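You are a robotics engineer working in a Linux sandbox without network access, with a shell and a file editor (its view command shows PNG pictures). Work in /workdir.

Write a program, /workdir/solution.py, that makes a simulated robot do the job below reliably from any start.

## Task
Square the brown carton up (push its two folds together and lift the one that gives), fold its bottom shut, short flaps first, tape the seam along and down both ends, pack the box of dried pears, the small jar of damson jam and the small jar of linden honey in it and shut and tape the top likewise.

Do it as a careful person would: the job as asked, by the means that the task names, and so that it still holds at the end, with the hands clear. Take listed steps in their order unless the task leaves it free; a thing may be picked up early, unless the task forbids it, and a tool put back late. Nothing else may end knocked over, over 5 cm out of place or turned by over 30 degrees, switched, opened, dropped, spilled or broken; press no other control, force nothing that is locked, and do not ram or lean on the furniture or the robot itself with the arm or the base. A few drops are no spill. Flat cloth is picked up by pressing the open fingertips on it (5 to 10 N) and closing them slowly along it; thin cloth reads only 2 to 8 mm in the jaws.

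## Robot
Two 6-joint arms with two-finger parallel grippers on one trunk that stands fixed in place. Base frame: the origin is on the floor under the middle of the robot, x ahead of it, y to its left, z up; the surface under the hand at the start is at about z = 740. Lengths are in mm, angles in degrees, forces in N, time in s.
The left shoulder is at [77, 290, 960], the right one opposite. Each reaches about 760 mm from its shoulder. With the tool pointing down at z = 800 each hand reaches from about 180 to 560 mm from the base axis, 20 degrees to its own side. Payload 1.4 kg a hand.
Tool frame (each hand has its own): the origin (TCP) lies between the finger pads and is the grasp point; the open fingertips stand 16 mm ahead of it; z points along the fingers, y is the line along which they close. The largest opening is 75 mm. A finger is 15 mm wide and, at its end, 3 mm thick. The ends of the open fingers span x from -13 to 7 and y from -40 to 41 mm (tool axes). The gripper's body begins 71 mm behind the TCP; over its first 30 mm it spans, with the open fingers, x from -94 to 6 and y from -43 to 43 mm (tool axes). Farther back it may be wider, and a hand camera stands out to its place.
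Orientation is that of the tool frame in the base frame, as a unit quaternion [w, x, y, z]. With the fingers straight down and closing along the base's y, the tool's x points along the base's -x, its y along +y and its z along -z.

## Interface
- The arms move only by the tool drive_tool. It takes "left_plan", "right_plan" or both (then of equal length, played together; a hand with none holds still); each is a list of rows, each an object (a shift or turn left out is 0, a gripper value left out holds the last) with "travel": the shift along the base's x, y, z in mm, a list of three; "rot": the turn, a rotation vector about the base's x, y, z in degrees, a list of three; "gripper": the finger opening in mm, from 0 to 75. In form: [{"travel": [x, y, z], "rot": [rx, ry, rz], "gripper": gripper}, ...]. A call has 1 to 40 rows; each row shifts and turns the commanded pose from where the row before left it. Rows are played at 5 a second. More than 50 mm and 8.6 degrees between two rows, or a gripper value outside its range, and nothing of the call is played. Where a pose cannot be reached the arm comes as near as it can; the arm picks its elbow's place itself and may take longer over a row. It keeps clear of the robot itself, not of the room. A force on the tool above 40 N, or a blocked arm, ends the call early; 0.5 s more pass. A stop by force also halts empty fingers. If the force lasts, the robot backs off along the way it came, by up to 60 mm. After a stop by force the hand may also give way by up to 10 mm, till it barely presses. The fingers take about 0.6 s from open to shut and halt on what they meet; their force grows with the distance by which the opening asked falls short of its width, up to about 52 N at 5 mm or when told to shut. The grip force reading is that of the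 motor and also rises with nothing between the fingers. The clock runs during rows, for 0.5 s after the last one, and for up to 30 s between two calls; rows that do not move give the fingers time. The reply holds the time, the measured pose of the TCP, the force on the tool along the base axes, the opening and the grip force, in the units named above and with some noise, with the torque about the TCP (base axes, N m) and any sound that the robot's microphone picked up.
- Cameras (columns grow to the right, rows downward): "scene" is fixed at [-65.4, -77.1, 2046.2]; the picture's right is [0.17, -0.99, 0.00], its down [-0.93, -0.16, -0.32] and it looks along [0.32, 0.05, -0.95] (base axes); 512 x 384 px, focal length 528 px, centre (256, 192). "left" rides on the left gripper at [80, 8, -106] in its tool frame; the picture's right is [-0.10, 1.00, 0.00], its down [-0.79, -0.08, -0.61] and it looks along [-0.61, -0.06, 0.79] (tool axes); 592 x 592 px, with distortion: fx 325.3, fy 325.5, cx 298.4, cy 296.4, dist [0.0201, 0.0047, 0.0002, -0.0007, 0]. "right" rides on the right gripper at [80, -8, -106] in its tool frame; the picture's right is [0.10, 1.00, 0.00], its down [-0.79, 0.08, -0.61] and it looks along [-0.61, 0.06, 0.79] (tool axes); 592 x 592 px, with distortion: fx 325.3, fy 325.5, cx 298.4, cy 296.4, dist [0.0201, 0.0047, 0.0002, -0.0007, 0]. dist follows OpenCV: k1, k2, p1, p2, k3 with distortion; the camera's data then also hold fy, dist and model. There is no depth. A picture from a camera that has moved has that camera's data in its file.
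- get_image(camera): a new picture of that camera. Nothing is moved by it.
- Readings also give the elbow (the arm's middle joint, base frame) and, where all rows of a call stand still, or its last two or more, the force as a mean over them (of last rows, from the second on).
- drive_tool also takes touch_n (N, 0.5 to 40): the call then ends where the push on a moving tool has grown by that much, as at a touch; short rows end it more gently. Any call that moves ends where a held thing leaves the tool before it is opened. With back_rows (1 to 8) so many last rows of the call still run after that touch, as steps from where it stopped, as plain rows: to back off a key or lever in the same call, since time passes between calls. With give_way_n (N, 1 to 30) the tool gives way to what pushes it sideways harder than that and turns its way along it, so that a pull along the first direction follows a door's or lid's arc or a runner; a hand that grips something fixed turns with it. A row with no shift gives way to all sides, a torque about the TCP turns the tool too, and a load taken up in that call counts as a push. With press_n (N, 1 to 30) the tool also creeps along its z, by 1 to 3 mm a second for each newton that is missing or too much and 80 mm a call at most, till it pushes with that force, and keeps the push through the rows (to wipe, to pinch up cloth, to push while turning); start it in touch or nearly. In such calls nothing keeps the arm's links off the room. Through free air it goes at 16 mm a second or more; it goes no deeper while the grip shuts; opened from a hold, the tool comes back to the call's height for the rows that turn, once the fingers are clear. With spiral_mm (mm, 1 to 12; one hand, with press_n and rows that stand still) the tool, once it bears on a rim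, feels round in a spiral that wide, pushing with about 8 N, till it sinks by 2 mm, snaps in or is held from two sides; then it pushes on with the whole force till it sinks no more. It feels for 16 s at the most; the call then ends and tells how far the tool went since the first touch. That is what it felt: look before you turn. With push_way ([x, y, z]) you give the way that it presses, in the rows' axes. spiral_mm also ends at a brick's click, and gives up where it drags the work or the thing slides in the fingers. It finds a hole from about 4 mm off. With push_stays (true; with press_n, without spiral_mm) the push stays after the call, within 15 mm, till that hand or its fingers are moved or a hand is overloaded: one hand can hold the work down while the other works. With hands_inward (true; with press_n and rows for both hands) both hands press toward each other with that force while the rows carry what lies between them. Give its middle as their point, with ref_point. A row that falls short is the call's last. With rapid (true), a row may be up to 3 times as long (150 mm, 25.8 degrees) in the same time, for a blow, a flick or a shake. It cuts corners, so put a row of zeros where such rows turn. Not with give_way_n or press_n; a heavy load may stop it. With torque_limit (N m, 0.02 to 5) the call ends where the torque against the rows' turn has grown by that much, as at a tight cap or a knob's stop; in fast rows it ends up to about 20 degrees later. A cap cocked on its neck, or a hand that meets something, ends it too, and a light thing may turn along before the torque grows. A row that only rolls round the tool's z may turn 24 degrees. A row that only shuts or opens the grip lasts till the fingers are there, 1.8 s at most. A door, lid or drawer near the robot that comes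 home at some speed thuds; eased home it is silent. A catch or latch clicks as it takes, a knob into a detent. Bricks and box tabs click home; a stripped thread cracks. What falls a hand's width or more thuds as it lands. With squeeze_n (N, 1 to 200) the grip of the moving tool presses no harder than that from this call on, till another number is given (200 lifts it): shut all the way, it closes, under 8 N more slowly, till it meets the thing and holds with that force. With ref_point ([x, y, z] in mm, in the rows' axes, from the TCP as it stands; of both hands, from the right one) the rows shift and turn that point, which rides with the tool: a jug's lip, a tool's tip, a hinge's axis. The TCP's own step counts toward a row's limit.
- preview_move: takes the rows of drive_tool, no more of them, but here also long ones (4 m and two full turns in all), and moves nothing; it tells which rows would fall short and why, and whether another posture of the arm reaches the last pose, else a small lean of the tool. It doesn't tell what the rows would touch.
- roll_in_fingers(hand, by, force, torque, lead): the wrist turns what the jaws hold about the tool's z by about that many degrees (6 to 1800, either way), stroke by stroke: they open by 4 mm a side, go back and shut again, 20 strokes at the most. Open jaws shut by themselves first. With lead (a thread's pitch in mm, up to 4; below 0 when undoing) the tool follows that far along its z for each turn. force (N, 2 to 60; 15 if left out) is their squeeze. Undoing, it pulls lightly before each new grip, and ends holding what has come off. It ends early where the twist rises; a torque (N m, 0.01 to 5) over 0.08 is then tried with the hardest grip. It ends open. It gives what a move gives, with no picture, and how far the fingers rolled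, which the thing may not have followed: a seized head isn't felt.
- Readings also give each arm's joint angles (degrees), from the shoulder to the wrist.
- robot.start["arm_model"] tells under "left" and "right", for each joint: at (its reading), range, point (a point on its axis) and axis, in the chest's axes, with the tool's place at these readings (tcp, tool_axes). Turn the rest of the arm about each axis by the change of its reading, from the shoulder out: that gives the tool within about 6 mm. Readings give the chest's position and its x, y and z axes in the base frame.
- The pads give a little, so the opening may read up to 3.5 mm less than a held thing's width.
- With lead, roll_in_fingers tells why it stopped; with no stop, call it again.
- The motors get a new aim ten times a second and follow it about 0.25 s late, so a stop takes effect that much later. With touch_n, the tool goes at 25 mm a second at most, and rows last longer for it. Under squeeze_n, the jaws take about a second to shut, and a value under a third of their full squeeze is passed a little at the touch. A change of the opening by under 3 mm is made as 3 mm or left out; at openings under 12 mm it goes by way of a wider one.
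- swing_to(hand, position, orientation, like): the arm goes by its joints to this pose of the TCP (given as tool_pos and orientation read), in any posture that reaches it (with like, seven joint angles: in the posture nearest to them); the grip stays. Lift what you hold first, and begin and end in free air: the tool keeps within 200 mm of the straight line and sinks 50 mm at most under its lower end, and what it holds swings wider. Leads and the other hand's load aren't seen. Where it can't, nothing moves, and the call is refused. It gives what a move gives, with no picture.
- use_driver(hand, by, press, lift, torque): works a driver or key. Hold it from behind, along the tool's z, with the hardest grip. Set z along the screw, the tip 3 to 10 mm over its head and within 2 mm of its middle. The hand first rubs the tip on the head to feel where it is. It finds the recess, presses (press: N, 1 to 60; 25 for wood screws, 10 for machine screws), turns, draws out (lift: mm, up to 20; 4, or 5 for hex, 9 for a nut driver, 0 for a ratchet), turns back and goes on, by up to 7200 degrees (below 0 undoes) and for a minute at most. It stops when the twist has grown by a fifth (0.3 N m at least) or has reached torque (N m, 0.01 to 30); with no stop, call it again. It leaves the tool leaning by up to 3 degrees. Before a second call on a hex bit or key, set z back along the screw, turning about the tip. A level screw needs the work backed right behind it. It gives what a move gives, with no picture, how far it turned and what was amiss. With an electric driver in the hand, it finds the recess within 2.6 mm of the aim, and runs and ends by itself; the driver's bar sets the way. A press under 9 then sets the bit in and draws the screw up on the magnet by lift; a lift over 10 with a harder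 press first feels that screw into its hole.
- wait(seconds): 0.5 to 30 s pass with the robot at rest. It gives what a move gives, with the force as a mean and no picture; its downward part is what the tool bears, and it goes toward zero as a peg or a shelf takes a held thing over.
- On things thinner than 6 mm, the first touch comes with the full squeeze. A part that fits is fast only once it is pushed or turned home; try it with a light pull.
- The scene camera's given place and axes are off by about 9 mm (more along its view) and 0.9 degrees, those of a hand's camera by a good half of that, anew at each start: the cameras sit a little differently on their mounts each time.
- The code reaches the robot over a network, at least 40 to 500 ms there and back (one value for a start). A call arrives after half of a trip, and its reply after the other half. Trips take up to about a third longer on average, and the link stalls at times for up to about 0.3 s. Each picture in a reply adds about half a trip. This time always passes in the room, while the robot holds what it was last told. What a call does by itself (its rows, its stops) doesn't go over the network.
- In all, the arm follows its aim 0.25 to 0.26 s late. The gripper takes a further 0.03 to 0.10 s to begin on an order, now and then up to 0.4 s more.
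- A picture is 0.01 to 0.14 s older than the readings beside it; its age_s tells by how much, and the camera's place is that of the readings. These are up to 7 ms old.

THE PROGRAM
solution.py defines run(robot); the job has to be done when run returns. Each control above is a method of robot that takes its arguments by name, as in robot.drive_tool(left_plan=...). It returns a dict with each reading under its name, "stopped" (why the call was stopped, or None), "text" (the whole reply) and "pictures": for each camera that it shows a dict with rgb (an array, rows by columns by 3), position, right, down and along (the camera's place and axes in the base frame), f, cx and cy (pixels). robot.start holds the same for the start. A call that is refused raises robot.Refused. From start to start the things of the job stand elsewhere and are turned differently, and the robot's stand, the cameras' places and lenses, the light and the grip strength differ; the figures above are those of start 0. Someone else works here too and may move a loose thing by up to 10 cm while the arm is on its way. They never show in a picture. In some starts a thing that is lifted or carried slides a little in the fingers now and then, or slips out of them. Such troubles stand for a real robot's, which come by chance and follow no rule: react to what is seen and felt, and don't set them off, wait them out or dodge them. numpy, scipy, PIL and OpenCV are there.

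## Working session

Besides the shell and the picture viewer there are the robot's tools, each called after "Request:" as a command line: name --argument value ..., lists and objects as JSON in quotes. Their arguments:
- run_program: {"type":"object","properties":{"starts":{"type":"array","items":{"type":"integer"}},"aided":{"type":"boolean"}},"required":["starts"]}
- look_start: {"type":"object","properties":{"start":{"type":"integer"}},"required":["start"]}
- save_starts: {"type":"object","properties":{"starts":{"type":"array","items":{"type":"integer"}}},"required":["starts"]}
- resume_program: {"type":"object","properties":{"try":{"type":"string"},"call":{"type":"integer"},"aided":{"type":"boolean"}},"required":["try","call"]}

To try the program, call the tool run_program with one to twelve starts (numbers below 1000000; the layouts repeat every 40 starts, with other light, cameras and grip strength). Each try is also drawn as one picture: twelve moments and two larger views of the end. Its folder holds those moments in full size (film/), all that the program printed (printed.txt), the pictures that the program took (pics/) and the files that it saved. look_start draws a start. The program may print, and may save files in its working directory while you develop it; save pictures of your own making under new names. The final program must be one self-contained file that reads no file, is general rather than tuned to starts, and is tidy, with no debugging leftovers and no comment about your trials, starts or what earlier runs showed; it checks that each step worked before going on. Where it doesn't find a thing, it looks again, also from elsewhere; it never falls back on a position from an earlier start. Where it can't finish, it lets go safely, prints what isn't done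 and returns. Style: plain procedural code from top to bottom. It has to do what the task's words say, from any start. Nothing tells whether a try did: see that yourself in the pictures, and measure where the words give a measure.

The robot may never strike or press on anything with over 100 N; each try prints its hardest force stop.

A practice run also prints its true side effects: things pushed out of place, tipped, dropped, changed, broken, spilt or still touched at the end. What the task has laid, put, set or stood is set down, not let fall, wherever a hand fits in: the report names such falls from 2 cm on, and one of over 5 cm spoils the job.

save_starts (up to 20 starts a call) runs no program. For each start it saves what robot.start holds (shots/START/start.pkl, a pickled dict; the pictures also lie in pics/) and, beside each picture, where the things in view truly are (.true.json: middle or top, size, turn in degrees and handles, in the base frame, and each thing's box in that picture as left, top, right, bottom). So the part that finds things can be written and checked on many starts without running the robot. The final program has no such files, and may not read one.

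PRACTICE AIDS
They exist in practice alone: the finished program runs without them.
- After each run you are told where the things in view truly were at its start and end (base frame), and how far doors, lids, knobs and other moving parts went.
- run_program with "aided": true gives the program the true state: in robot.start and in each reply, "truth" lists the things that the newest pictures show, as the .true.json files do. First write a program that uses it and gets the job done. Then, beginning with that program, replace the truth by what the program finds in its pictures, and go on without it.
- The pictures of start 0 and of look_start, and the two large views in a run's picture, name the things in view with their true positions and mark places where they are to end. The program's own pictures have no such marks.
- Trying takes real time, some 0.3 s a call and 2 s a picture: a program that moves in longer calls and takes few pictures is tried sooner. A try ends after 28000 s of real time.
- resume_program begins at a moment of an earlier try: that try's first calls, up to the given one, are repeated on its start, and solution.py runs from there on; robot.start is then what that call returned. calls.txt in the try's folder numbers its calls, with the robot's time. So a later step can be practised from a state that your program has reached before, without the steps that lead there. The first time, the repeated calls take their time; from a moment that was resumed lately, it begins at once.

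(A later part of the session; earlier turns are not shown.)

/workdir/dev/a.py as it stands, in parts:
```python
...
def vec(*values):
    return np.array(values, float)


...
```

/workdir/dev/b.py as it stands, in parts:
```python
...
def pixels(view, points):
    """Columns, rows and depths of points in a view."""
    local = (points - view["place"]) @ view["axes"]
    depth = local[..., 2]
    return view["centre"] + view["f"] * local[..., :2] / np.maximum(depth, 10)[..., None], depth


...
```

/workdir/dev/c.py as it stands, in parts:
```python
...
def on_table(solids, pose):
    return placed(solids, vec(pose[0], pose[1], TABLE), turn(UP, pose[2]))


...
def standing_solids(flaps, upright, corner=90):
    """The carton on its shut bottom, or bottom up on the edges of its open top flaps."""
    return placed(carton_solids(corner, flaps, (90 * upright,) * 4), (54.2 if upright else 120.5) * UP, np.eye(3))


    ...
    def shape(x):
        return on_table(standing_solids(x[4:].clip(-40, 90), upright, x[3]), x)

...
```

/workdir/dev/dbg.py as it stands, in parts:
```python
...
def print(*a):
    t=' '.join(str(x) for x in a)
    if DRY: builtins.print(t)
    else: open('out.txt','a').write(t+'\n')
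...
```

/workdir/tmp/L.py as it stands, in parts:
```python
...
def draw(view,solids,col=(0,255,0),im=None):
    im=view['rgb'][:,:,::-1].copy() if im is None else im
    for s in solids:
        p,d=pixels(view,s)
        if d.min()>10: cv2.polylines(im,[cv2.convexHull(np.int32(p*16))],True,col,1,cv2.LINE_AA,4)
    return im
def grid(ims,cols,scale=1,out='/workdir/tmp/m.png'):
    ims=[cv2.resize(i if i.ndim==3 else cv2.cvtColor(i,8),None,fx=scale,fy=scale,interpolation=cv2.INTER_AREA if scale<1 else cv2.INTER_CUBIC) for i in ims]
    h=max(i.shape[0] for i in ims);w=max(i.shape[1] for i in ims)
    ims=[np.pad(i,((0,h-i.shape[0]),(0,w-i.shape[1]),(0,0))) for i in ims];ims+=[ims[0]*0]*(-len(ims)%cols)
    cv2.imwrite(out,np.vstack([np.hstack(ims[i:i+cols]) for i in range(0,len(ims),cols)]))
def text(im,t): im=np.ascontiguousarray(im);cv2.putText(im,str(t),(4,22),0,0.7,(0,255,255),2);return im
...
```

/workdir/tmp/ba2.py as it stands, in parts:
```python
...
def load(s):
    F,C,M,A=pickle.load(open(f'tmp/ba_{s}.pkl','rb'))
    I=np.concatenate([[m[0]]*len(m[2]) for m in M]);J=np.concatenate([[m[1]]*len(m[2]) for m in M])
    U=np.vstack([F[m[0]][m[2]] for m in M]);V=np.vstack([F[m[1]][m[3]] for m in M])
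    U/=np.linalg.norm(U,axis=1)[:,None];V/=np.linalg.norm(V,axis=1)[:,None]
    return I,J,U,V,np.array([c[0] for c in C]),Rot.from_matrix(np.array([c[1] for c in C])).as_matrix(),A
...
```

```bash
cd /workdir && cat dev/d.py
```

```text
# ---------------------------------------------------------------- looking round

SURVEY = [((300, 150, 985), (-15, 85, 0)), ((430, 190, 930), (0, 75, 25)), ((400, 150, 890), (-20, 40, 0)),
          ((450, 230, 960), (-45, 45, -90)), ((330, 200, 920), (-50, 55, -40)), ((440, 400, 970), (-55, 60, -20)),
          ((400, 300, 900), (-30, 35, 55)), ((330, 370, 990), (0, 83, 0))]
HEAVE = 4 * UP                                       # a light push, in N


def around(best, low, high, step=8):
    """Values between two limits, those nearest to the best one first."""
    return sorted(np.r_[np.arange(best, low - 1, -step), np.arange(best + step, high + 1, step)], key=lambda v: abs(v - best))


def outward(hand, point):
    """The level way from a hand's shoulder to a point."""
    return vec(point[0] - 60, point[1] - 300 * SIDE[hand], 0)


def first_fit(hand, options, need=6):
    """The first of some lists of waypoints that the hand reaches with room to spare, else the best of them."""
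    best = None
    for option in options:
        spare = margin(hand, *option)
        if spare > need:
            return option
        if best is None or spare > best[0]:
            best = (spare, option)
    if best is None or best[0] < -3:
        raise Trouble("the %s hand finds no way to its work" % hand)
    return best[1]


def raised(hand, w, height, grip=None):
    """The waypoint with the fingertips at a height at least, and leaned as far as the arm needs for that."""
    tip = w["p"] + w["R"] @ TIP
    across = np.cross(UP, outward(hand, tip))
    return first_fit(hand, ([at(vec(*tip[:2], max(height, tip[2])), turn(across, -lean) @ w["R"], grip)]
                            for lean in around(0, -25, 70, 5)))[0]


def over_to(hand, w, height):
    """Waypoints that go up to a height, across, and down to w."""
    up = raised(hand, ARM[hand]["goal"], height)
    return [up] + swing(hand, raised(hand, w, height, w["grip"]), up) + [w]


def travel(robot, height=TABLE + 220, exact=True, **goals):
    for hand in goals:
        ARM[hand]["bias"] = np.zeros(6)
    go(robot, **{hand: over_to(hand, w, height) for hand, w in goals.items()}, speed=220, spin=42, exact=exact)


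def resting(hand):
    return at(vec(300, 340 * SIDE[hand], TABLE + 240), tool(5 * SIDE[hand], 70))


def rest(robot, *hands):
    travel(robot, exact=False, **{hand: resting(hand) for hand in hands})


def viewing(hand, target, distance, dip, aside=0):
    """A waypoint from which the hand's camera sees a target clear of the fingers."""
    heading = bearing(outward(hand, target)) + aside
    return first_fit(hand, ([at(target, tool(heading, d), 75, spot=vec(80, 0, -106) + far * vec(-0.27, 0, 0.96))]
                            for d, far in itertools.product(around(dip, 22, 100), (distance, distance + 50, distance - 50))))[0]


def look(robot, target, distance, dip, hands=None, aside=0, height=TABLE + 220):
    """Pictures of a target from the given hands, or else from those on its side while the other one rests."""
    goals = {} if hands else {hand: resting(hand) for hand in ARM}
    hands = hands or [hand for hand, s in SIDE.items() if target[1] * s > -170]
    for hand in hands:
        goals[hand] = viewing(hand, target + 40 * (len(hands) - 1) * SIDE[hand] * Y, distance, dip, aside)
    travel(robot, height, False, **goals)
    pause(robot, 0.7)
    return [take(robot, hand) for hand in hands]


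def look_round(robot, swerve=0):
    """Pictures of the whole table from many postures of both arms."""
    views = []
    rest(robot, *ARM)
    for point, (heading, dip, roll) in SURVEY:
        go(robot, **{hand: swing(hand, at(vec(1, s, 1) * point, tool(heading * s + swerve, dip, roll * s), 0))
                     for hand, s in SIDE.items()}, speed=240, spin=42)
        pause(robot, 0.7)
        views += [take(robot, hand) for hand in ARM]
    return views


def footprint(name, pose):
    """Discs (x, y, radius) that cover a thing on the table."""
    discs = {"gun": [(-130, -18, 28), (-80, -18, 28), (-30, -20, 35), (38, 8, 56), (120, -35, 45)],
             "box of dried pears": [(-30, 0, 30), (0, 0, 27), (30, 0, 30)]}.get(name, [(0, 0, 27)])
    return np.array([(*spot_of(pose, (x, y, 0))[:2], radius) for x, y, radius in discs])


def room_round(discs, but=None):
    """The least gap between some discs and the loose things that are known to be on the table."""
    others = np.vstack([footprint(name, ROOM[name]) for name in (*GOODS, "gun") if name != but and ROOM.get(name) is not None]
                       + [(0, 0, 0)])
    return (np.linalg.norm(discs[:, None, :2] - others[:, :2], axis=2) - discs[:, None, 2] - others[:, 2]).min()


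def hand_room(w, but=None):
    """The least gap between the low parts of a hand at a waypoint and the loose things."""
    points = np.vstack(placed(gripper_solids(w["grip"] or 0) + [BOOM], w["p"], w["R"]))
    low = points[points[:, 2] < TABLE + 82]
    return room_round(low * vec(1, 1, 0) + 4 * UP, but) if len(low) else np.inf


def touch_table(robot, views):
    """Put both hands' fingertips lightly on bare spots of the table; gives the joint angles there."""
    bare = cv2.erode(np.uint8(plan_view(views, "table", TABLE) > 0), np.ones((13, 13), np.uint8)) > 0
    goals, touches = {}, {}
    for hand, s in SIDE.items():
        spots = sorted(table_grid(TABLE)[::4, ::4][bare[::4, ::4]], key=lambda p: length(p - vec(400, 200 * s, TABLE)))
        options = ([at(p, tool(bearing(outward(hand, p)), 90), 0)] for p in spots if p[1] * s > 60 and inside_table(p, 25))
        goals[hand] = first_fit(hand, (option for option in options if hand_room(option[0]) > 20))[0]
    travel(robot, TABLE + 130, **{hand: moved(w, 20 * UP, 0) for hand, w in goals.items()})
    for depth in (0, 5, 10, 15, 20):
        if len(touches) < 2:
            go(robot, **{hand: moved(w, -depth * UP, push=-HEAVE) for hand, w in goals.items() if hand not in touches}, speed=30)
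            pause(robot, 0.5)
            touches.update({hand: arm["q"] - arm["zero"] for hand, arm in ARM.items() if where(hand)[2] > TABLE - depth - 1})
    go(robot, **{hand: moved(w, 130 * UP) for hand, w in goals.items()})
    rest(robot, *ARM)
    return list(touches.items())


def find_all(views, points):
    find_edges(views, points)
    ROOM["gun"], ROOM["flat"] = find_gun(views), find_flat(views)
    if ROOM["gun"] is None or ROOM["flat"] is None:
        return False
    ROOM.update({name: find_good(views, name) for name in GOODS})
    return all(ROOM[name] is not None for name in GOODS)


def recalibrate(robot, views, pairs, touches=()):
    points = calibrate(views, pairs, touches)
    if points is None:
        set_errors(np.zeros(30))
    pause(robot, 0.5)
    for hand, arm in ARM.items():
        arm["goal"] = at(where(hand), arm["R"])
    for view in views:
        view["place"], view["axes"] = camera_pose(view)
    return points is not None and find_all(views, points)


def survey(robot):
    """Learn the arms' errors, and find the table, the carton, the things to be packed and the tape gun."""
    views = []
    for swerve in (0, -15, 15):
        views = views[-16:] + look_round(robot, swerve)
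        balance(views)
        pairs = matches(views)
        if recalibrate(robot, views, pairs) and recalibrate(robot, views, pairs, touch_table(robot, views)):
            ROOM["home"] = ROOM["gun"]
            ROOM["work"] = min(max(405, ROOM["near"] + 85), ROOM["back"] - 165)
            return
    raise Trouble("the carton, the tape gun or a thing to be packed was not found")


# ---------------------------------------------------------------- picking and putting

def find(views, name, allowed=None):
    return find_gun(views) if name == "gun" else find_good(views, name, allowed)


def seek(robot, name):
    """Look for a thing that is not where it was, first round that place and then all over the table."""
    seen = find(look(robot, spot_of(ROOM[name]), 380, 70, ("right" if name == "gun" else "left",)), name)
    for target in (vec(400, 200, TABLE), vec(550, 50, TABLE), vec(330, -50, TABLE), vec(450, -350, TABLE)):
        if seen is None:
            seen = find(look(robot, target, 420, 58), name)
    if seen is None:
        raise Trouble("the %s was not found again" % name)
    ROOM[name] = seen


def backed(w, distance, grip=None):
    return moved(w, -distance * w["R"] @ UP, grip)


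def grasp_at(pose, point, R, pad):
    """A grasp that puts the tool's point `pad` on a point of a thing; the waypoint's spot is the thing's foot."""
    return at(spot_of(pose), R, 75, spot=pad + R.T @ (spot_of(pose) - spot_of(pose, point)))


def carried(grasp, pose, goal, lift=0, grip=None):
    """The waypoint that puts a thing, taken at a pose with this grasp, at another pose."""
    return at(spot_of(goal, lift * UP), turn(UP, goal[2] - pose[2]) @ grasp["R"], grip, spot=grasp["spot"])


def choose_grasp(hand, name, grasps):
    """The first grasp that the hand can reach clear of other things, or None."""
    for w in grasps:
        if margin(hand, w, backed(w, 60), moved(w, 25 * UP)) > 5 and min(hand_room(x, name) for x in (w, backed(w, 60, 75))) > 3:
            return w
    return None


def pick(robot, hand, name, grasps, width, squeeze):
    """Take hold of a thing after a last look at it; gives the grasp, or None if none is within reach."""
    for _ in range(7):
        planned = choose_grasp(hand, name, grasps(ROOM[name]))
        if planned is None:
            return None
        travel(robot, ROOM["clear"], **{hand: backed(planned, 60, 75)})
        seen = find([take(robot, hand)], name, near(ROOM[name], 130))
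        if seen is None:
            seek(robot, name)
            continue
        ROOM[name] = seen
        w = min(grasps(seen), key=lambda w: length(turn_between(w["R"], planned["R"])) + length(w["p"] - planned["p"]))
        if length(w["p"] - planned["p"]) > 12 or length(turn_between(w["R"], planned["R"])) > 8:
            continue
        go(robot, **{hand: backed(w, 30, 75)}, speed=80, exact=True)
        go(robot, **{hand: w}, speed=50, exact=True)
        if abs(grip(robot, hand, 0, squeeze) - width) < 5:
            return w
        grip(robot, hand, 75)
        go(robot, **{hand: backed(w, 60)}, speed=80)
    raise Trouble("the %s could not be taken hold of" % name)


def let_go(robot, hand, opening):
    w = ARM[hand]["goal"]
    ARM[hand]["load"] = (0, TIP)
    go(robot, **{hand: moved(w)})
    grip(robot, hand, opening)
    go(robot, **{hand: backed(w, 50)}, speed=70)


def loose_grasps(name, pose):
    """Ways to take one of the goods with the left hand, the steepest first."""
    ahead = bearing(outward("left", pose))
    if GOODS[name][1] is LID:
        return [grasp_at(pose, 66 * UP, tool(ahead + aside, dip), vec(-1, 0, 5))
                for dip in around(90, 26, 122) for aside in (0, 30, -30, 60, -60)]
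    return [grasp_at(pose, 47 * UP, tool(pose[2] + end, dip), vec(0, 0, 0)) for dip in around(90, 50, 122) for end in (0, 180)]


def parked(name, pose, spare=0):
    """Whether a thing is out of the way of the work, and near enough to be taken from straight above."""
    discs = footprint(name, pose)
    return ((discs[:, 1] - discs[:, 2]).min() > 205 + spare and abs(length(outward("left", pose)) - 345) < 115 - spare
            and room_round(discs, name) > 14 + spare)


def ways_to_park(name, grasp):
    """Waypoints that take a held thing to free places at the left."""
    pose = ROOM[name]
    spots = sorted(block(range(290, 520, 8), range(240, 410, 8), (0,)), key=lambda p: length(p[:2] - (300, 400)))
    gaps = (45, 24) if ROOM["near"] < 250 else (24,)
    for gap, (x, y, _), aside in itertools.product(gaps, spots, (0, 30, -30, 60, -60)):
        goal = vec(x, y, pose[2] + bearing(outward("left", (x, y))) - bearing(outward("left", pose)) + aside)
        discs = footprint(name, goal)
        if inside_table(discs, 32).all() and room_round(discs, name) > gap and parked(name, goal, 9):
            course = np.linspace(pose, goal, 15)
            low = min(min(room_round(footprint(name, p), name), hand_room(carried(grasp, pose, p, 15, 46), name)) for p in course) > 20
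            path = [carried(grasp, pose, p, 25 if low else 95) for p in course[::7]] + [carried(grasp, pose, goal, 12)]
            if min(hand_room(backed(carried(grasp, pose, goal), d, 65), name) for d in (0, 50)) > 8:
                yield path


def pull_nearer(robot, name):
    """Draw the box nearer with a fingertip on its top, mostly along its length so that it does not tip."""
    seek(robot, name)
    pose = ROOM[name]
    ahead = outward("left", pose)
    along, across = (-np.sign(way @ ahead) * way for way in turn(UP, pose[2]).T[:2])

    def options():
        for end, far, aside in itertools.product((along, -along), (100, 60), (40, 20)):
            pull = far * (end * np.cos(np.radians(aside)) + across * np.sin(np.radians(aside)))
            top = spot_of(pose, 60 * UP) + 12 * end - 17 * across
            if pull @ unit(ahead) < -20 and min(room_round(footprint(name, pose + t * pull), name) for t in (0.3, 0.6, 1)) > 12:
                paths = ([at(top + shift, tool(bearing(ahead), dip, roll), 0) for shift in (15 * UP, 0 * UP, pull)]
                         for dip in range(70, 20, -7) for roll in (-90, 90))
                yield from (path for path in paths if min(hand_room(w, name) for w in path) > 8)

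    above, on, end = first_fit("left", options())
    travel(robot, ROOM["clear"], left=above)
    go(robot, left=[moved(on, push=-HEAVE), moved(end, push=-HEAVE), end, moved(end, 40 * UP)], speed=45)
    ROOM[name] = pose + end["p"] - on["p"]
    seek(robot, name)


def park(robot, name):
    """Move one of the goods to the left, out of the way."""
    for _ in range(7):
        if parked(name, ROOM[name]):
            return
        grasp = pick(robot, "left", name, lambda pose: loose_grasps(name, pose), 44, 25 if GOODS[name][1] is LID else 12)
        if grasp is None:
            if GOODS[name][1] is LID:
                break
            pull_nearer(robot, name)
            continue
        path = first_fit("left", ways_to_park(name, grasp), 4)
        ARM["left"]["load"] = (1.3, grasp["spot"])
        go(robot, left=path, speed=100, exact=True)
        go(robot, left=moved(path[-1], -14 * UP), speed=30)
        let_go(robot, "left", 68)
        foot = path[-1]["p"] + path[-1]["R"] @ grasp["spot"]
        ROOM[name] = vec(*foot[:2], ROOM[name][2])
        seen = find([take(robot, "left")], name, near(foot, 60))
        if seen is None:
            seek(robot, name)
        else:
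            ROOM[name] = seen
    raise Trouble("the %s could not be moved out of the way" % name)


# ---------------------------------------------------------------- squaring the carton up

def look_flat(robot):
    for aside in (0, 25, -25):
        seen = find_flat(look(robot, spot_of(ROOM["flat"]), 380, 58, aside=aside, height=TABLE + 130))
        if seen is not None:
            ROOM["flat"] = seen
            return seen
    raise Trouble("the flat carton was not found again")


def dragging(path, force):
    """The path with a push along it, to overcome friction."""
    return path[:1] + [dict(b, push=b["push"] + force * (b["p"] - a["p"]) / (length(b["p"] - a["p"]) + 0.5)) for a, b in zip(path, path[1:])]


def lay_out(robot):
    """Slide the flat carton under two fingertips until it lies between the arms; gives its lowest wall's pose."""
    goal = vec(min(max(400, ROOM["near"] + 65), ROOM["back"] - 140), -105, -90)
    for attempt in range(7):
        pose = look_flat(robot)
        error = vec(*(goal - pose)[:2], wrap(goal[2] - pose[2]))
        if length(error[:2]) < 15 + 3 * attempt and abs(error[2]) < 4 + attempt:
            return vec(*spot_of(pose, -70 * X)[:2], pose[2])
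        step = np.clip(error[2], -50, 50)
        course = np.linspace(pose, (*goal[:2], pose[2] + step), 7)
        for p in course[1:]:
            p[0] -= max(0, np.vstack(on_table(FLAT, p))[:, 0].max() - ROOM["back"] + 15)
        arm_of = (115 * turn(UP, -pose[2] - step / 2) @ Y).clip((-115, -95, 0), (115, 95, 0))
        paths = {hand: first_fit(hand, ([at(spot_of(p, s * arm_of + 9 * UP), tool(p[2] - pose[2] - step / 2 - s * inward, dip), 0, -HEAVE)
                                         for p in course] for dip in around(74, 26, 98) for inward in (35, 55, 15)))
                 for hand, s in SIDE.items()}
        travel(robot, TABLE + 130, **{hand: moved(path[0], 20 * UP, 0) for hand, path in paths.items()})
        go(robot, **{hand: dragging(path, 2.5) + [moved(path[-1]), moved(path[-1], 30 * UP)] for hand, path in paths.items()}, speed=55, spin=15)
    raise Trouble("the flat carton could not be slid into place")


def fold_hands(pose, angle, force, holder="left", away=0, up=0):
    """One fingertip at the tube's fold on the table, the other at the fold across from it, lifted by an angle."""
    a = turn(UP, pose[2]) @ X * SIDE[holder]
    far = turn(UP, pose[2]) @ Y
    low = spot_of(pose) - 103 * a + 2 * UP
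    high = spot_of(pose) + 100 * a + 2 * UP + 142 * (a * np.cos(np.radians(angle)) + UP * np.sin(np.radians(angle)))
    slope, lean = np.interp(angle, (60, 110), (1, 0.65)), np.interp(angle, (20, 100), (0, 0.2))
    return {holder: at(low - away * a + up * UP, frame(a - slope * UP, -far), 0, force * a - UP * (up == 0)),
            "right" if holder == "left" else "left":
                at(high + away * a + up * UP, frame(0.18 * a - UP + lean * far, -far), 0, force * unit(low - high))}


def both(robot, *steps, **how):
    return go(robot, **{hand: [step[hand] for step in steps] for hand in ARM}, **how)


def square_up(robot):
    """Push the flat carton's folds together and lift one, on past square, so that it springs back to square."""
    pose, corner, beyond, hardest = lay_out(robot), 2, 134, 24
    for _ in range(7):
        holder, start = ("left", corner) if corner < 90 else ("right", 180 - corner)
        travel(robot, TABLE + (130 if corner < 10 else 200), **fold_hands(pose, start - 2, 0, holder, 18, 12))
        both(robot, fold_hands(pose, start - 2, 0, holder, 12), fold_hands(pose, start - 2, 0, holder), speed=30)
        if corner < 20:
            both(robot, *[fold_hands(pose, angle, force) for angle, force in
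                          ((0, 6), (6, 6), (7, hardest), (7, hardest), (7, hardest), (12, 0.8 * hardest), (20, 12), (30, 7), (42, 4))], speed=30)
        apart = length(where("left") - where("right"))
        print('apart',apart,st('left'),st('right'),tr())
        if apart > 332:
            hardest = min(hardest + 3, 30)
            both(robot, fold_hands(pose, 3, 4), fold_hands(pose, 0, 0), fold_hands(pose, 0, 0, away=20, up=5), speed=40)
        else:
            angles = np.linspace(max(start, 50), beyond, 8)
            both(robot, *[fold_hands(pose, angle, 2, holder) for angle in angles], speed=45)
            pause(robot, 5)
            print('over',st('left'),st('right'),tr())
            both(robot, *[fold_hands(pose, angle, 0, holder) for angle in np.linspace(beyond, 78, 5)],
                 fold_hands(pose, 78, 0, holder, 35, 10), speed=45)
        pose, corner = look_lying(robot, pose)
        print('corner',pose,corner,tr())
        if abs(corner - 90) < 6:
            return pose
        if corner < 20:
            ROOM["flat"] = vec(*spot_of(pose, 70 * X)[:2], pose[2])
            pose = lay_out(robot)
        beyond = min(beyond + 90 - corner, 145) if 60 < corner < 90 else 134
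    raise Trouble("the carton could not be squared up")


def look_lying(robot, guess):
    for aside in (0, 20, -20):
        seen = find_lying(look(robot, spot_of(guess, 50 * UP), 400, 55, aside=aside), guess, (85, 10))
        if seen:
            return seen
    raise Trouble("the carton was not found again")
```

```bash
cd /workdir && cat dev/e.py dev/dbg.py dev/x.py mk.sh tmp/L.py tmp/ed.py dev/dry.py
```

```text
# ---------------------------------------------------------------- standing the carton up and folding its flaps

HINGE = {False: 171.0, True: 105.0}                  # height of the upper long flaps' folds: bottom up, upright


def work_pose():
    """Where the carton stands to be folded and taped: its seam points at the left arm."""
    return vec(ROOM["work"], -70, -50)


def stand_up(robot, pose):
    """Pinch the upper bottom flap of the lying tube, lift it onto its far edge and ease it down on its top flaps."""
    goal = work_pose()
    start, end = spot_of(pose, 121 * Y), spot_of(goal, -73 * Y)

    def arc(tilt, way, dip, lift=0, depth=12, opening=None):
        A = turn(UP, 90 + np.interp(way, (0.3, 1), (pose[2], goal[2])))
        tip = (1 - way) * start + way * end + A @ turn(Y, tilt) @ vec(depth - 241, 0, 145.5) + lift * UP
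        return at(tip, A @ turn(Y, dip) @ frame(X, -Y), opening)

    travel(robot, right=arc(0, 0, 35, 8, -16, 60), left=resting("left"))
    go(robot, right=arc(0, 0, 35), speed=50, exact=True)
    grip(robot, "right", 0, 30)
    go(robot, right=[arc(15, 0.03, 35), arc(30, 0.15, 40), arc(45, 0.35, 48), arc(56, 0.6, 55, 7), arc(56, 1, 56, 7)], speed=60, spin=20)
    go(robot, right=arc(56, 1, 56, -3), speed=20)
    grip(robot, "right", 13)
    go(robot, right=[arc(tilt, 1, dip, 0, 20) for tilt, dip in ((56, 56), (68, 62), (79, 67), (90, 70))], speed=45)
    grip(robot, "right", 40)
    go(robot, right=backed(ARM["right"]["goal"], 50), speed=60)


def look_standing(robot, guess, flaps, upright, hands=None):
    for aside in (0, 20, -20):
        views = look(robot, spot_of(guess, 0.7 * HINGE[upright] * UP), 400, 50, hands, aside, TABLE + HINGE[upright] + 100)
        seen = find_standing(views, guess, flaps, upright)
        if seen:
            return seen
    raise Trouble("the carton was not found again")


def beside_carton(w, pose, top):
    """How far the hand behind its fingertips stays from the carton and the table."""
    points = HAND[HAND[:, 2] < -55] @ w["R"].T + w["p"]
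    s, n, z = ((points - spot_of(pose)) @ turn(UP, pose[2])).T
    return np.minimum(np.max([np.abs(s) - 104, np.abs(n) - 74, z - top], axis=0), z).min()


def between_tips(robot, course, force, tops):
    """Press a fingertip on each end wall and lead the carton through a course of (pose, height of the tips, roll)."""
    def options(hand):
        s = SIDE[hand]
        ways = sorted(itertools.product(range(-60, 61, 12), range(12, 50, 9), range(-90, 91, 30)), key=lambda way: np.hypot(*way[:2]))
        for aside, dip, first in ways:
            path = [at(spot_of(pose, (-105 * s, 0, height)), tool(pose[2] + 90 - 90 * s + aside, dip, first + s * roll), 0,
                       force * s * turn(UP, pose[2]) @ X) for pose, height, roll in course]
            path = [moved(path[0], -25 * unit(path[0]["push"]), 0)] + path + [moved(path[-1]), moved(path[-1], -25 * unit(path[-1]["push"]))]
            if min(beside_carton(path[1], course[0][0], tops[0]), beside_carton(path[-2], course[-1][0], tops[1]), *map(hand_room, path)) > 8:
                yield path

    paths = {hand: first_fit(hand, options(hand), 9) for hand in ARM}
    travel(robot, TABLE + tops[0] + 25, **{hand: path[0] for hand, path in paths.items()})
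    go(robot, **paths, speed=60, spin=25)


def shift_carton(robot, pose, goal, upright, slack=20):
    """Slide the open carton by its left long flap until it stands at a goal; gives its pose."""
    top = HINGE[upright] + 70
    for attempt in range(5):
        error = vec(*(goal - pose)[:2], wrap(goal[2] - pose[2], 180))
        if length(error[:2]) < slack + 3 * attempt and abs(error[2]) < 7 + attempt:
            return goal - error
        path = first_fit("left", ([at(spot_of(p, (-25, 72, top - 22)), tool(p[2], dip)) for p in np.linspace(goal - error, goal, 5)]
                                  for dip in (42, 48, 34, 26)))
        travel(robot, TABLE + top + 35, left=moved(path[0], 40 * UP, 50), right=resting("right"))
        go(robot, left=path[0], speed=60, exact=True)
        grip(robot, "left", 0)
        go(robot, left=dragging(path, upright) + path[-1:], speed=60, spin=20)
        grip(robot, "left", 40)
        go(robot, left=moved(path[-1], 45 * UP), speed=80)
        pose = look_standing(robot, goal, (0, 0, 0, 0), upright)[0]
    raise Trouble("the carton could not be slid into place")


def on_short(pose, hinge, end, angle, reach=55, force=0):
    """A fingertip on the outside of the near (-1) or far (1) short flap."""
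    F = turn(UP, pose[2]) @ turn(Y, -end * angle)
    more = np.clip(angle / 70, 0, 1)
    R = tool(pose[2] + 112 + 34 * more, 33 + 5 * more, 65 + 25 * more) if end > 0 else tool(pose[2], 50)
    return at(spot_of(pose, (100 * end, 0, hinge - 4)) + F @ vec(7 * end, 0, reach), R, 0, -end * force * F @ X)


def on_long(pose, hinge, side, angle, reach=52, force=0):
    """A fingertip on the outside of the left (1) or right (-1) long flap."""
    F = turn(UP, pose[2]) @ turn(X, side * angle)
    R = tool(pose[2] - 40, 42) if side > 0 else tool(pose[2] + 110, 42)
    push = force * (0.2 * side * np.cos(np.radians(angle)) * F @ X - side * F @ Y)
    return at(spot_of(pose, (-15 - 15 * side, 70 * side, hinge)) + F @ vec(0, 8 * side, reach), R, 0, push)


def astride(pose, hinge, angle, opening, up, inside, force=0, along=-68):
    """The left fingers either side of the left long flap, the inner one on the near short flap."""
    F = turn(UP, pose[2]) @ turn(X, angle)
    return at(spot_of(pose, (along, 70, hinge)) + F @ vec(0, -inside, up), F @ tool(0, 24), opening, -force * UP, (0, -opening / 2, 16))


def fold_shorts(robot, pose, hinge):
    """Fold both short flaps in, and bend the left long flap over their edges so that they stay down."""
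    def hands(*how):
        return {"left": on_short(pose, hinge, -1, *how), "right": on_short(pose, hinge, 1, *how)}

    travel(robot, TABLE + hinge + 100, **hands(-20, 58))
    both(robot, *[hands(angle, 55, force) for angle, force in ((-5, 0), (20, 5), (50, 5), (80, 4), (110, 4))], speed=40)
    dbg('shorts')
    pause(robot, 3)
    both(robot, hands(95, 48, 3), speed=40)
    go(robot, left=[on_short(pose, hinge, -1, 60), on_short(pose, hinge, -1, 25, 75), astride(pose, hinge, 0, 50, 90, 14)], speed=80)
    go(robot, left=astride(pose, hinge, 0, 50, 50, 14), speed=60, exact=True)
    dbg('above')
    go(robot, left=[astride(pose, hinge, 10, 50, 25, 13), astride(pose, hinge, 12, 50, -2, 14, 4)], speed=40)
    dbg('down')
    go(robot, left=[astride(pose, hinge, *step, 3) for step in ((25, 30, 2, 10), (35, 10, 4, 4), (42, 0, 7, 0), (48, 0, 8, 0))], speed=30, spin=12)
    pause(robot, 5)
    dbg('rolled')
    go(robot, left=[astride(pose, hinge, 36, 0, 8, 0), astride(pose, hinge, 32, 30, 10, 4), astride(pose, hinge, 30, 35, 22, 8),
                    astride(pose, hinge, 30, 35, 45, 10, along=-135)], speed=50, spin=15)
    dbg('off')
    go(robot, right=[on_short(pose, hinge, 1, 70, 48), on_short(pose, hinge, 1, -10, 60)], speed=60)


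def fold_longs(robot, pose, hinge):
    """Push both long flaps shut against each other, and hold them so until their folds have set."""
    def hands(left, right, *how):
        return {"left": on_long(pose, hinge, 1, left, *how), "right": on_long(pose, hinge, -1, right, *how)}

    travel(robot, TABLE + hinge + 100, **hands(0, -22, 55))
    for step in ((22, -3, 52, 0), (45, 3, 52, 5), (55, 25, 52, 6), (70, 60, 50, 5), (90, 90, 46, 7)):
        both(robot, hands(*step), speed=35)
        dbg('long')
    pause(robot, 6)
    both(robot, hands(65, 65, 48), hands(25, 25, 60), speed=45)


import os,time,pickle,sys,traceback,builtins
np.set_printoptions(precision=1,suppress=True,linewidth=170)
TR={};DRY=False;SHOTS=[]
class Spy:
    def __init__(s,robot):
        s.r=robot;s.start=robot.start;s.Refused=robot.Refused;s.n=0;s.t=0;s.log=[];s.k=0
        s.upd(robot.start)
    def upd(s,r):
        if 'truth' in r:
            for t in TR.values(): t['old']=True
            for t in r['truth']: TR[t['name'].replace('brown carton ','')]=dict(t)
    def __getattr__(s,name):
        def f(**kw):
            r=getattr(s.r,name)(**kw);s.n+=1;s.upd(r)
            if 'time_s' in r:
                s.t=r['time_s']
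                extra=[l for l in r['text'].split('\n') if not l.startswith(('left_','right_','chest','time_s','truth')) and 'joints allow' not in l]
                if extra and not DRY: print('   !',s.n,' | '.join(extra)[:260])
            s.log.append((s.n,name,{k:v for k,v in r.items() if k!='pictures'},{h:dict(ARM[h]) for h in ARM}))
            return r
        return f
def tr():
    o=[]
    for n,t in TR.items():
        if t.get('old'): continue
        if n=='brown carton': o.insert(0,'C%s y%d t%s'%([int(x) for x in t['centre']],t['yaw'],t.get('tilt')))
        elif 'now' in t: o.append(''.join(w[0] for w in n.replace('back','K').split()[:2])+'%d'%t['now'])
    return ' '.join(sorted([x for x in o if x[2:]!='0'],key=lambda s:(s[0]!='C',s[1],s[0])))
_take=take
def take(robot,camera):
    v=_take(robot,camera)
    if not DRY:
        d={k:x for k,x in v.items() if not(isinstance(x,np.ndarray) and x.size>100) and k!='maps'}
        d.update(png=cv2.imencode('.png',v['rgb'])[1],openp=np.packbits(v['open']),n=robot.n,truth={k:dict(t) for k,t in TR.items()},arm={h:dict(ARM[h]) for h in ARM},by=[f.name for f in traceback.extract_stack()][-6:-1])
        SHOTS.append(d)
    return v
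def snap(robot,label,cams=('scene',)):
    for c in cams:
        g=take(robot,c);robot.k+=1
        cv2.imwrite('s%02d_%s_%s.png'%(robot.k,label,c[0]),g['rgb'][:,:,::-1])
    print(robot.n,label,tr())
def st(h):
    a=ARM[h];g=a['goal'];f=lambda v:','.join('%d'%round(x) for x in v);return '%s e%s F%s g%.0f'%(h[0].upper(),f(where(h,g['spot'])-g['p']-g['R']@g['spot']),f(a['force']),a['gap'])
KEEP=['ARM','TR','ROOM']
def mark(robot,name,**kw):
    pause(robot,0.5);kw['t']=robot.t
    pickle.dump(({k:globals()[k] for k in KEEP if k in globals()},kw,robot.n),open('mark_%s.pkl'%name,'wb'));print('MARK',name,'call',robot.n,'t=%d'%robot.t,tr())
def restore(robot,path):
    g,kw,robot.n=pickle.load(open('/workdir/runs/'+path,'rb'))
    for k in g: globals()[k].update(g[k])
    if not DRY and 'time_s' in robot.start: note(robot.start)
    return kw
def print(*a):
    t=' '.join(str(x) for x in a)
    if DRY: builtins.print(t)
    else: open('out.txt','a').write(t+'\n')
_run=globals().get('run')
def run(robot):
    robot=Spy(robot);ROBOT[:]=[robot]
    if 'time_s' in robot.start:
        note(robot.start)
        for h in ARM: start_afresh(h)
    try: main(robot)
    except Exception: print(' '.join('%s line %d'%(f.name,f.lineno) for f in traceback.extract_tb(sys.exc_info()[2])),repr(sys.exc_info()[1]))
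    print('END call',robot.n,'t=%d'%robot.t,'cpu=%d'%time.process_time())
    pickle.dump(robot.log,open('log.pkl','wb'));pickle.dump(SHOTS,open('shots.pkl','wb'))
def standing(sign=1):
    t=TR['brown carton'];W=turn(UP,t['yaw']);c=vec(*t['centre'])+sign*72*W[:,1];c[2]=0;return [c,W]
def resumed(robot):
    """find the mark that fits a resumed start"""
    import glob
    if DRY:
        f=sorted(glob.glob('/workdir/runs/*/mark_%s.pkl'%os.environ.get('M','*')),key=os.path.getmtime)[-1];kw=restore(robot,f[14:]);kw['name']=f.split('mark_')[1][:-4]
        globals().update(find_standing=lambda v,g,f,u:(g,90,f),find_gun=lambda v:ROOM['gun'],find_good=lambda v,n,a=None:ROOM[n],settle=lambda *a:None);return kw
    if robot.start.get('time_s',1)==0: return None
    for f in sorted(glob.glob('/workdir/runs/*/mark_*.pkl'),key=os.path.getmtime)[::-1]:
        g,kw,n=pickle.load(open(f,'rb'))
        if 'ROOM' in g and all(length(g['ARM'][h]['read'][0]-robot.start[h+'_tool_pos'])<0.45 for h in ARM) and abs(kw.get('t',robot.start['time_s'])-robot.start['time_s'])<0.45:
            kw=restore(robot,f[14:]);kw['name']=f.split('mark_')[1][:-4];print('resumed',f[14:]);return kw
    raise Exception('no mark')
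def dbg(*a): print(ROBOT[0].n,*a,st('left'),st('right'),tr())
ROBOT=[]
def tpose():
    t=TR['brown carton'];up=t['tilt']>45 and t['centre'][2]<830
    ws=[vec(*TR[n]['centre']) for n in('brown carton','back wall')];c=(ws[0]+ws[1])/2
    return vec(c[0],c[1],wrap(bearing(ws[1]-ws[0]),180)-90)
def main(robot):
    k=resumed(robot);pose=k['pose'];ROOM['work']=min(max(405,ROOM['near']+85),ROOM['back']-165)
    if k['name']=='q':
        stand_up(robot,pose);dbg('stood')
        pose,c,f=look_standing(robot,work_pose(),(0,0,0,0),False);print(pose,c,f,tpose());mark(robot,'u',pose=pose)
    pose=shift_carton(robot,pose,work_pose(),False,8);print(pose,tpose());mark(robot,'u2',pose=pose)
    fold_shorts(robot,pose,171)
    pose,c,f=look_standing(robot,pose,(0,85,25,85),False);print(pose,c,f,tpose());mark(robot,'v',pose=pose)
    fold_longs(robot,pose,171)
    pose,c,f=look_standing(robot,pose,(50,88,50,88),False);print(pose,c,f,tpose());mark(robot,'w',pose=pose)
cd /workdir; cat $(ls dev/[a-f].py) dev/dbg.py "$@" > solution.py; [ -n "$NODRY" ] && python3 -m py_compile solution.py || python3 dev/dry.py
# load dev modules for offline work:  from L import *
import os,glob,pickle,json,sys,time
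for _f in 'abcdef':
    if os.path.exists(f'/workdir/dev/{_f}.py'): exec(compile(open(f'/workdir/dev/{_f}.py').read(),f'/workdir/dev/{_f}.py','exec'))
np.set_printoptions(precision=1,suppress=True,linewidth=170)
def shots(run):
    S=pickle.load(open(glob.glob(f'/workdir/runs/{run}')[0]+'/shots.pkl','rb'))
    for d in S:
        d['rgb']=cv2.imdecode(d.pop('png'),1);h,w=d['rgb'].shape[:2];d['open']=np.unpackbits(d['openp'])[:h*w].reshape(h,w)>0;d['maps']={}
    return S
def draw(view,solids,col=(0,255,0),im=None):
    im=view['rgb'][:,:,::-1].copy() if im is None else im
    for s in solids:
        p,d=pixels(view,s)
        if d.min()>10: cv2.polylines(im,[cv2.convexHull(np.int32(p*16))],True,col,1,cv2.LINE_AA,4)
    return im
def grid(ims,cols,scale=1,out='/workdir/tmp/m.png'):
    ims=[cv2.resize(i if i.ndim==3 else cv2.cvtColor(i,8),None,fx=scale,fy=scale,interpolation=cv2.INTER_AREA if scale<1 else cv2.INTER_CUBIC) for i in ims]
    h=max(i.shape[0] for i in ims);w=max(i.shape[1] for i in ims)
    ims=[np.pad(i,((0,h-i.shape[0]),(0,w-i.shape[1]),(0,0))) for i in ims];ims+=[ims[0]*0]*(-len(ims)%cols)
    cv2.imwrite(out,np.vstack([np.hstack(ims[i:i+cols]) for i in range(0,len(ims),cols)]))
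def text(im,t): im=np.ascontiguousarray(im);cv2.putText(im,str(t),(4,22),0,0.7,(0,255,255),2);return im
def surveyed(run):
    S=shots(run);ARM.update(S[min(13,len(S)-1)]['arm']);V=S[:12]
    for v in V: v['place'],v['axes']=camera_pose(v)
    return V,S[11]['truth']
def layout(s):
    T={}
    for c in('scene','left','right'):
        for t in json.load(open(f'/workdir/shots/{s}/pics/000_{c}.true.json'))['things']: T[t['name'].replace('brown carton ','')]=t
    return T
def surveyed(run,k=16):
    S=shots(run);ARM.update(S[min(k,len(S)-1)]['arm']);V=S[:16]
    L=pickle.load(open(glob.glob(f'/workdir/runs/{run}')[0]+'/log.pkl','rb'));ARM.update(L[-1][3])
    for v in V: v['place'],v['axes']=camera_pose(v)
    balance(V);return V,S
def room(run):
    f=sorted(glob.glob(f'/workdir/runs/{run}/mark_*'),key=os.path.getmtime)[-1];g,kw,n=pickle.load(open(f,'rb'));ROOM.update(g['ROOM']);ARM.update(g['ARM']);return kw
def true_standing(T):
    a,b=vec(*T['brown carton']['centre']),vec(*T['back wall']['centre']);c=(a+b)/2;up=c[2]<830;k='top' if up else 'bottom'
    yaw=wrap(T['brown carton']['yaw']+70,180)-70;W=turn(UP,yaw)
    fl=[0]*4
    for n in('front','right','back','left'):
        t=T.get(f'{n} {k} flap')
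        if t:
            s,m,_=W.T@(vec(*t['centre'])-c);i=(2 if m>0 else 0) if n in('front','back') else (1 if s>0 else 3);fl[i]=t['now']
    return vec(c[0],c[1],yaw),(bearing(b-a)-yaw)%180,vec(*fl),up
import sys
def sub(f,*pairs):
    p='/workdir/dev/'+f+'.py';s=open(p).read()
    for a,b in zip(pairs[::2],pairs[1::2]):
        if s.count(a)!=1: print('!!',f,s.count(a),'x',a[:70]);continue
        s=s.replace(a,b)
    open(p,'w').write(s)
def put(f,*defs):
    """replace (or append) top level functions"""
    import re
    p='/workdir/dev/'+f+'.py';s=open(p).read()
    for d in defs:
        d=d.strip('\n')+'\n';name=re.match(r'def (\w+)',d).group(1)
        m=re.search(r'^def %s\(.*?(?=^\n\n\S|\Z)'%name,s,re.S|re.M)
        s=s[:m.start()]+d+s[m.end():] if m else s.rstrip('\n')+'\n\n\n'+d
    open(p,'w').write(s)
def cut(f,*names):
    import re
    p='/workdir/dev/'+f+'.py';s=open(p).read()
    for name in names:
        s,n=re.subn(r'^def %s\(.*?(^\n\n(?=\S)|\Z)'%name,'',s,1,re.S|re.M)
        if not n: print('!! no',name)
    open(p,'w').write(s)
import sys,pickle,json,os,runpy,numpy as np
from scipy.spatial.transform import Rotation as Rot
os.makedirs('/workdir/tmp/dry',exist_ok=True);os.chdir('/workdir/tmp/dry')
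S=int(os.environ.get('S',1))
G={'__name__':'sol'};exec(compile(open('/workdir/solution.py').read(),'solution.py','exec'),G)
G['DRY']=True
class Mock:
    class Refused(Exception):pass
    def __init__(s):
        s.start=pickle.load(open(f'/workdir/shots/{S}/start.pkl','rb'))
        s.start['truth']=sum([json.load(open(f'/workdir/shots/{S}/pics/000_{c}.true.json'))['things'] for c in('scene','left','right')],[])
        s.r=dict(s.start,text='',stopped=None);s.lo={h:np.full(6,999.) for h in G['SIDE']};s.hi={h:np.full(6,-999.) for h in G['SIDE']};s.t=0
    def drive_tool(s,**kw):
        r=dict(s.r)
        for h in('left','right'):
            a=G['ARM'][h];p,R=a['aim'];rows=kw.get(h+'_plan',[])
            p2,R2=p,R
            for row in rows:
                if 'gripper' in row:r[h+'_opening']=row['gripper']
            for row in rows[::-1]:
                q=G['joints_for'](h,p2,R2);s.lo[h]=np.minimum(s.lo[h],q);s.hi[h]=np.maximum(s.hi[h],q)
                p2=p2-row.get('travel',[0,0,0]);R2=Rot.from_rotvec(-np.radians(row.get('rot',[0,0,0]))).as_matrix()@R2
            x,y,z,w=Rot.from_matrix(R).as_quat();r[h+'_tool_pos']=list(p);r[h+'_orientation']=[w,x,y,z]
            r[h+'_joint angles']=list(np.insert(G['joints_for'](h,p,R),2,0))
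        s.t+=0.7+0.2*len(kw.get('left_plan',kw.get('right_plan')))
        r.pop('truth',None);s.r=r;return r
    def wait(s,**kw):return s.r
    def get_image(s,**kw):return {'pictures':s.start['pictures']}
m=Mock()
G['print']=lambda *a,**k: (print(*a) if 'line ' in str(a[0]) or os.environ.get('V') else None)
G['run'](m)
for h in m.lo:print('dry',h,m.lo[h].round(),m.hi[h].round(),'t=%d'%m.t)
```

View /workdir/tmp/m.png

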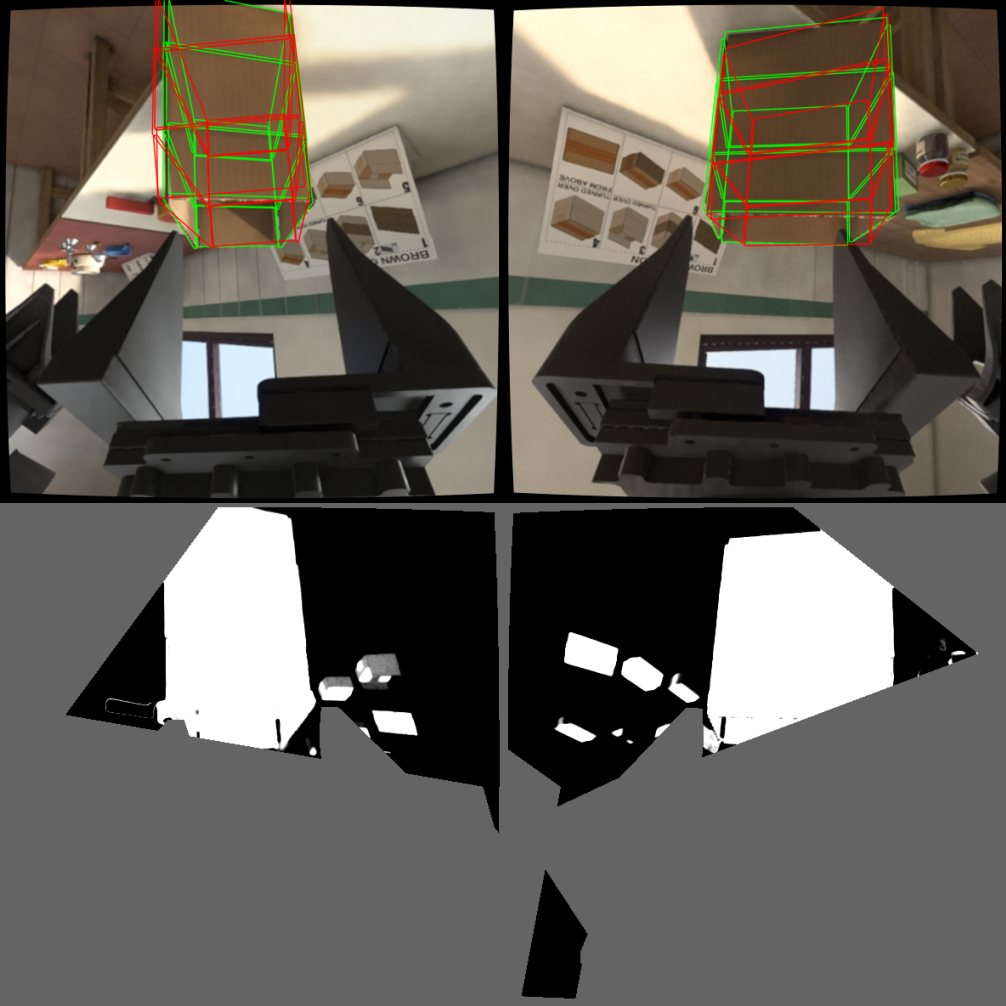

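```bash
cd /workdir && ./oo.sh 054 2>&1 | tail -30; cat oo.sh fm.sh lg.py; ls runs | tail -15
```

```text
== runs/054_start4
resumed 051_start4/mark_q.pkl
163 stood L e0,-1,3 F-2,-2,-1 g75 R e4,-3,1 F0,0,-2 g40 C[357, -99, 861] y-50 t90 ft1 lt1 Kw99 lw80 rw80
[414.2 -47.9 -40.1] 86.88 [5.2 0.  1.2 3.6] [418.5 -62.  -59. ]
MARK u call 168 t=337 C[357, -99, 861] y-50 t90 ft1 lt1 Kw99 lw80 rw80
[429.1 -65.9 -42. ] [435.  -78.  -58.1]
MARK u2 call 192 t=375 C[374, -116, 861] y-50 t90 ft1 lt1 Kw98 lw81 rw81
run line 1294 main line 1324 fold_shorts line 1201 both line 1046 go line 279 Trouble('the right hand cannot reach [ 467. -110.  933.]')
END call 196 t=383 cpu=2
# out.txt of all starts of the latest (or given) run
cd /workdir; n=${1:-$(ls runs | tail -1 | cut -c1-3)}; for d in runs/${n}_*; do echo "== $d"; cut -c1-${W:-230} $d/out.txt | tail -${T:-60}; done
# film montage: fm.sh run first last [cols] [scale] [x0 y0 x1 y1]
cd /workdir/tmp; python3 - "$@" <<'P'
from L import *
a=sys.argv[1:];F=sorted(glob.glob(sorted(glob.glob(f'../runs/{a[0]}*'))[0]+'/film/*'))[int(a[1]):int(a[2])+1]
x0,y0,x1,y1=map(int,a[5:9]) if len(a)>5 else (0,0,9999,9999)
grid([text(cv2.imread(f)[y0:y1,x0:x1],f.split('_')[-1][:-4]) for f in F],int(a[3]) if len(a)>3 else 4,float(a[4]) if len(a)>4 else 0.6)
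P
# lg.py run first last [hands]: compact log
import sys;sys.path.insert(0,'/workdir/tmp')
from L import *
L=pickle.load(open(sorted(glob.glob(f'/workdir/runs/{sys.argv[1]}*'))[0]+'/log.pkl','rb'))
for n,name,r,A in L:
    if int(sys.argv[2])<=n<=int(sys.argv[3]):
        o=[str(n)]
        if 'time_s' in r:
            o.append('t%d'%r['time_s']);ARM.update(A);note(r)
            for h in ARM:
                if len(sys.argv)>4 and h[0] not in sys.argv[4]: continue
                a=ARM[h];g=a['goal'];f=lambda v:'('+','.join('%d'%round(x) for x in v)+')'
                o.append('%s %s e%s F%s g%d'%(h[0].upper(),f(where(h,g['spot'])),f(where(h,g['spot'])-g['p']-g['R']@g['spot']),f(a['force']),a['gap']))
        else: o.append('pic')
        for t in r.get('truth',[]):
            if t['name']=='brown carton': o.append('C%s %d t%s'%([int(x) for x in t['centre']],t['yaw'],t.get('tilt')))
        print(*o)
045_start0
045_start25
045_start36
045_start4
046_start25
047_start25
047_start4
048_start4
049_start25
050_start4
051_start4
052_start4
053_start4
054_start4
055_start4
```

```bash
cd /workdir/tmp && cat > t20.py <<'E'
from L import *
ims=[]
for s in range(40):
    st=pickle.load(open(f'../shots/{s}/start.pkl','rb'));p=st['pictures']['scene']
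    v={'rgb':p['rgb'],'place':vec(*p['position']),'axes':np.column_stack([p[k] for k in('right','down','along')]),'f':p['f'],'centre':vec(p['cx'],p['cy'])}
    so=on_table(standing_solids((0,0,0,0),False),(410,-70,-50))
    px,d=pixels(v,np.vstack(so));print(s,v['place'].round(),int(p['f']),'dist' in p,p['rgb'].shape[:2],px.min(0).round(),px.max(0).round(),end=' | ' if s%2==0 else '\n')
    ims.append(text(draw(v,so),s))
grid(ims[:20],5,0.55)
E
python3 t20.py
```

```text
0 [ -65.  -77. 2046.] 527 False (384, 512) [233. 100.] [345. 224.] | 1 [ 280. -689. 1486.] 481 False (384, 512) [119. 125.] [268. 305.]
2 [ 244.  274. 1798.] 480 False (384, 512) [157. 124.] [273. 275.] | 3 [ 195.   53. 1864.] 449 False (384, 512) [245. 110.] [364. 238.]
4 [ 250.  235. 1785.] 527 False (384, 512) [234. 152.] [336. 307.] | 5 [ 227.  119. 1837.] 295 False (384, 512) [206. 130.] [265. 213.]
6 [ 220. -342. 1738.] 462 False (384, 512) [215. 160.] [351. 303.] | 7 [ 124.  490. 1641.] 527 False (384, 512) [207. 130.] [315. 303.]
8 [ 369.  135. 1800.] 346 False (384, 512) [276. 121.] [374. 223.] | 9 [ 203.  -52. 1858.] 438 False (384, 512) [221. 118.] [342. 235.]
10 [ 256. -250. 1744.] 458 False (384, 512) [191. 176.] [321. 296.] | 11 [ -56. -899. 1757.] 527 False (384, 512) [239. 103.] [344. 234.]
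12 [ 199.  152. 1704.] 382 False (384, 512) [247. 107.] [346. 239.] | 13 [ 198.  162. 1802.] 386 False (384, 512) [240. 104.] [323. 220.]
14 [ 256.  286. 1764.] 437 False (384, 512) [245. 123.] [334. 256.] | 15 [ 400. -328. 1724.] 444 False (384, 512) [164.  93.] [304. 241.]
16 [ 363. -326. 1739.] 526 False (384, 512) [ 65. 144.] [219. 267.] | 17 [  146. -1000.  1689.] 527 False (384, 512) [235. 110.] [345. 250.]
18 [  234. -1046.  1605.] 527 False (384, 512) [131. 126.] [246. 267.] | 19 [  58. -195. 2105.] 527 False (384, 512) [160. 107.] [271. 226.]
20 [ 352. -374. 1699.] 482 False (384, 512) [119. 121.] [271. 271.] | 21 [  49.   71. 2055.] 484 False (384, 512) [211. 133.] [307. 252.]
22 [ 180. -357. 2069.] 527 False (384, 512) [200. 167.] [305. 269.] | 23 [  98.  458. 1658.] 527 False (384, 512) [187. 100.] [293. 271.]
24 [ 105. -466. 2026.] 527 False (384, 512) [215. 137.] [322. 251.] | 25 [  78.   12. 1737.] 484 False (384, 512) [265.  54.] [416. 210.]
26 [  50.  256. 1778.] 484 False (384, 512) [201. 120.] [289. 262.] | 27 [ 162.  260. 1823.] 408 False (384, 512) [221. 113.] [291. 227.]
28 [ 242. -181. 1824.] 428 False (384, 512) [215. 156.] [320. 241.] | 29 [ 139. -270. 2151.] 527 False (384, 512) [224. 166.] [316. 250.]
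30 [ 167.  138. 1817.] 421 False (384, 512) [267. 111.] [382. 240.] | 31 [ 150.  193. 1759.] 434 False (384, 512) [179. 121.] [262. 253.]
32 [ 122. -218. 1872.] 392 False (384, 512) [193. 138.] [292. 238.] | 33 [ 374. -386. 1714.] 459 False (384, 512) [143. 106.] [285. 257.]
34 [ 170.  327. 2057.] 527 False (384, 512) [226. 139.] [303. 260.] | 35 [ 213.  215. 1668.] 432 False (384, 512) [198.  79.] [296. 228.]
36 [  22.  -75. 1734.] 509 False (384, 512) [141. 117.] [287. 289.] | 37 [  70.   32. 1733.] 390 False (384, 512) [203.  98.] [313. 231.]
38 [ -20.  316. 2095.] 527 False (384, 512) [205. 144.] [275. 258.] | 39 [ 232. -289. 1804.] 504 False (384, 512) [154. 126.] [277. 241.]
```

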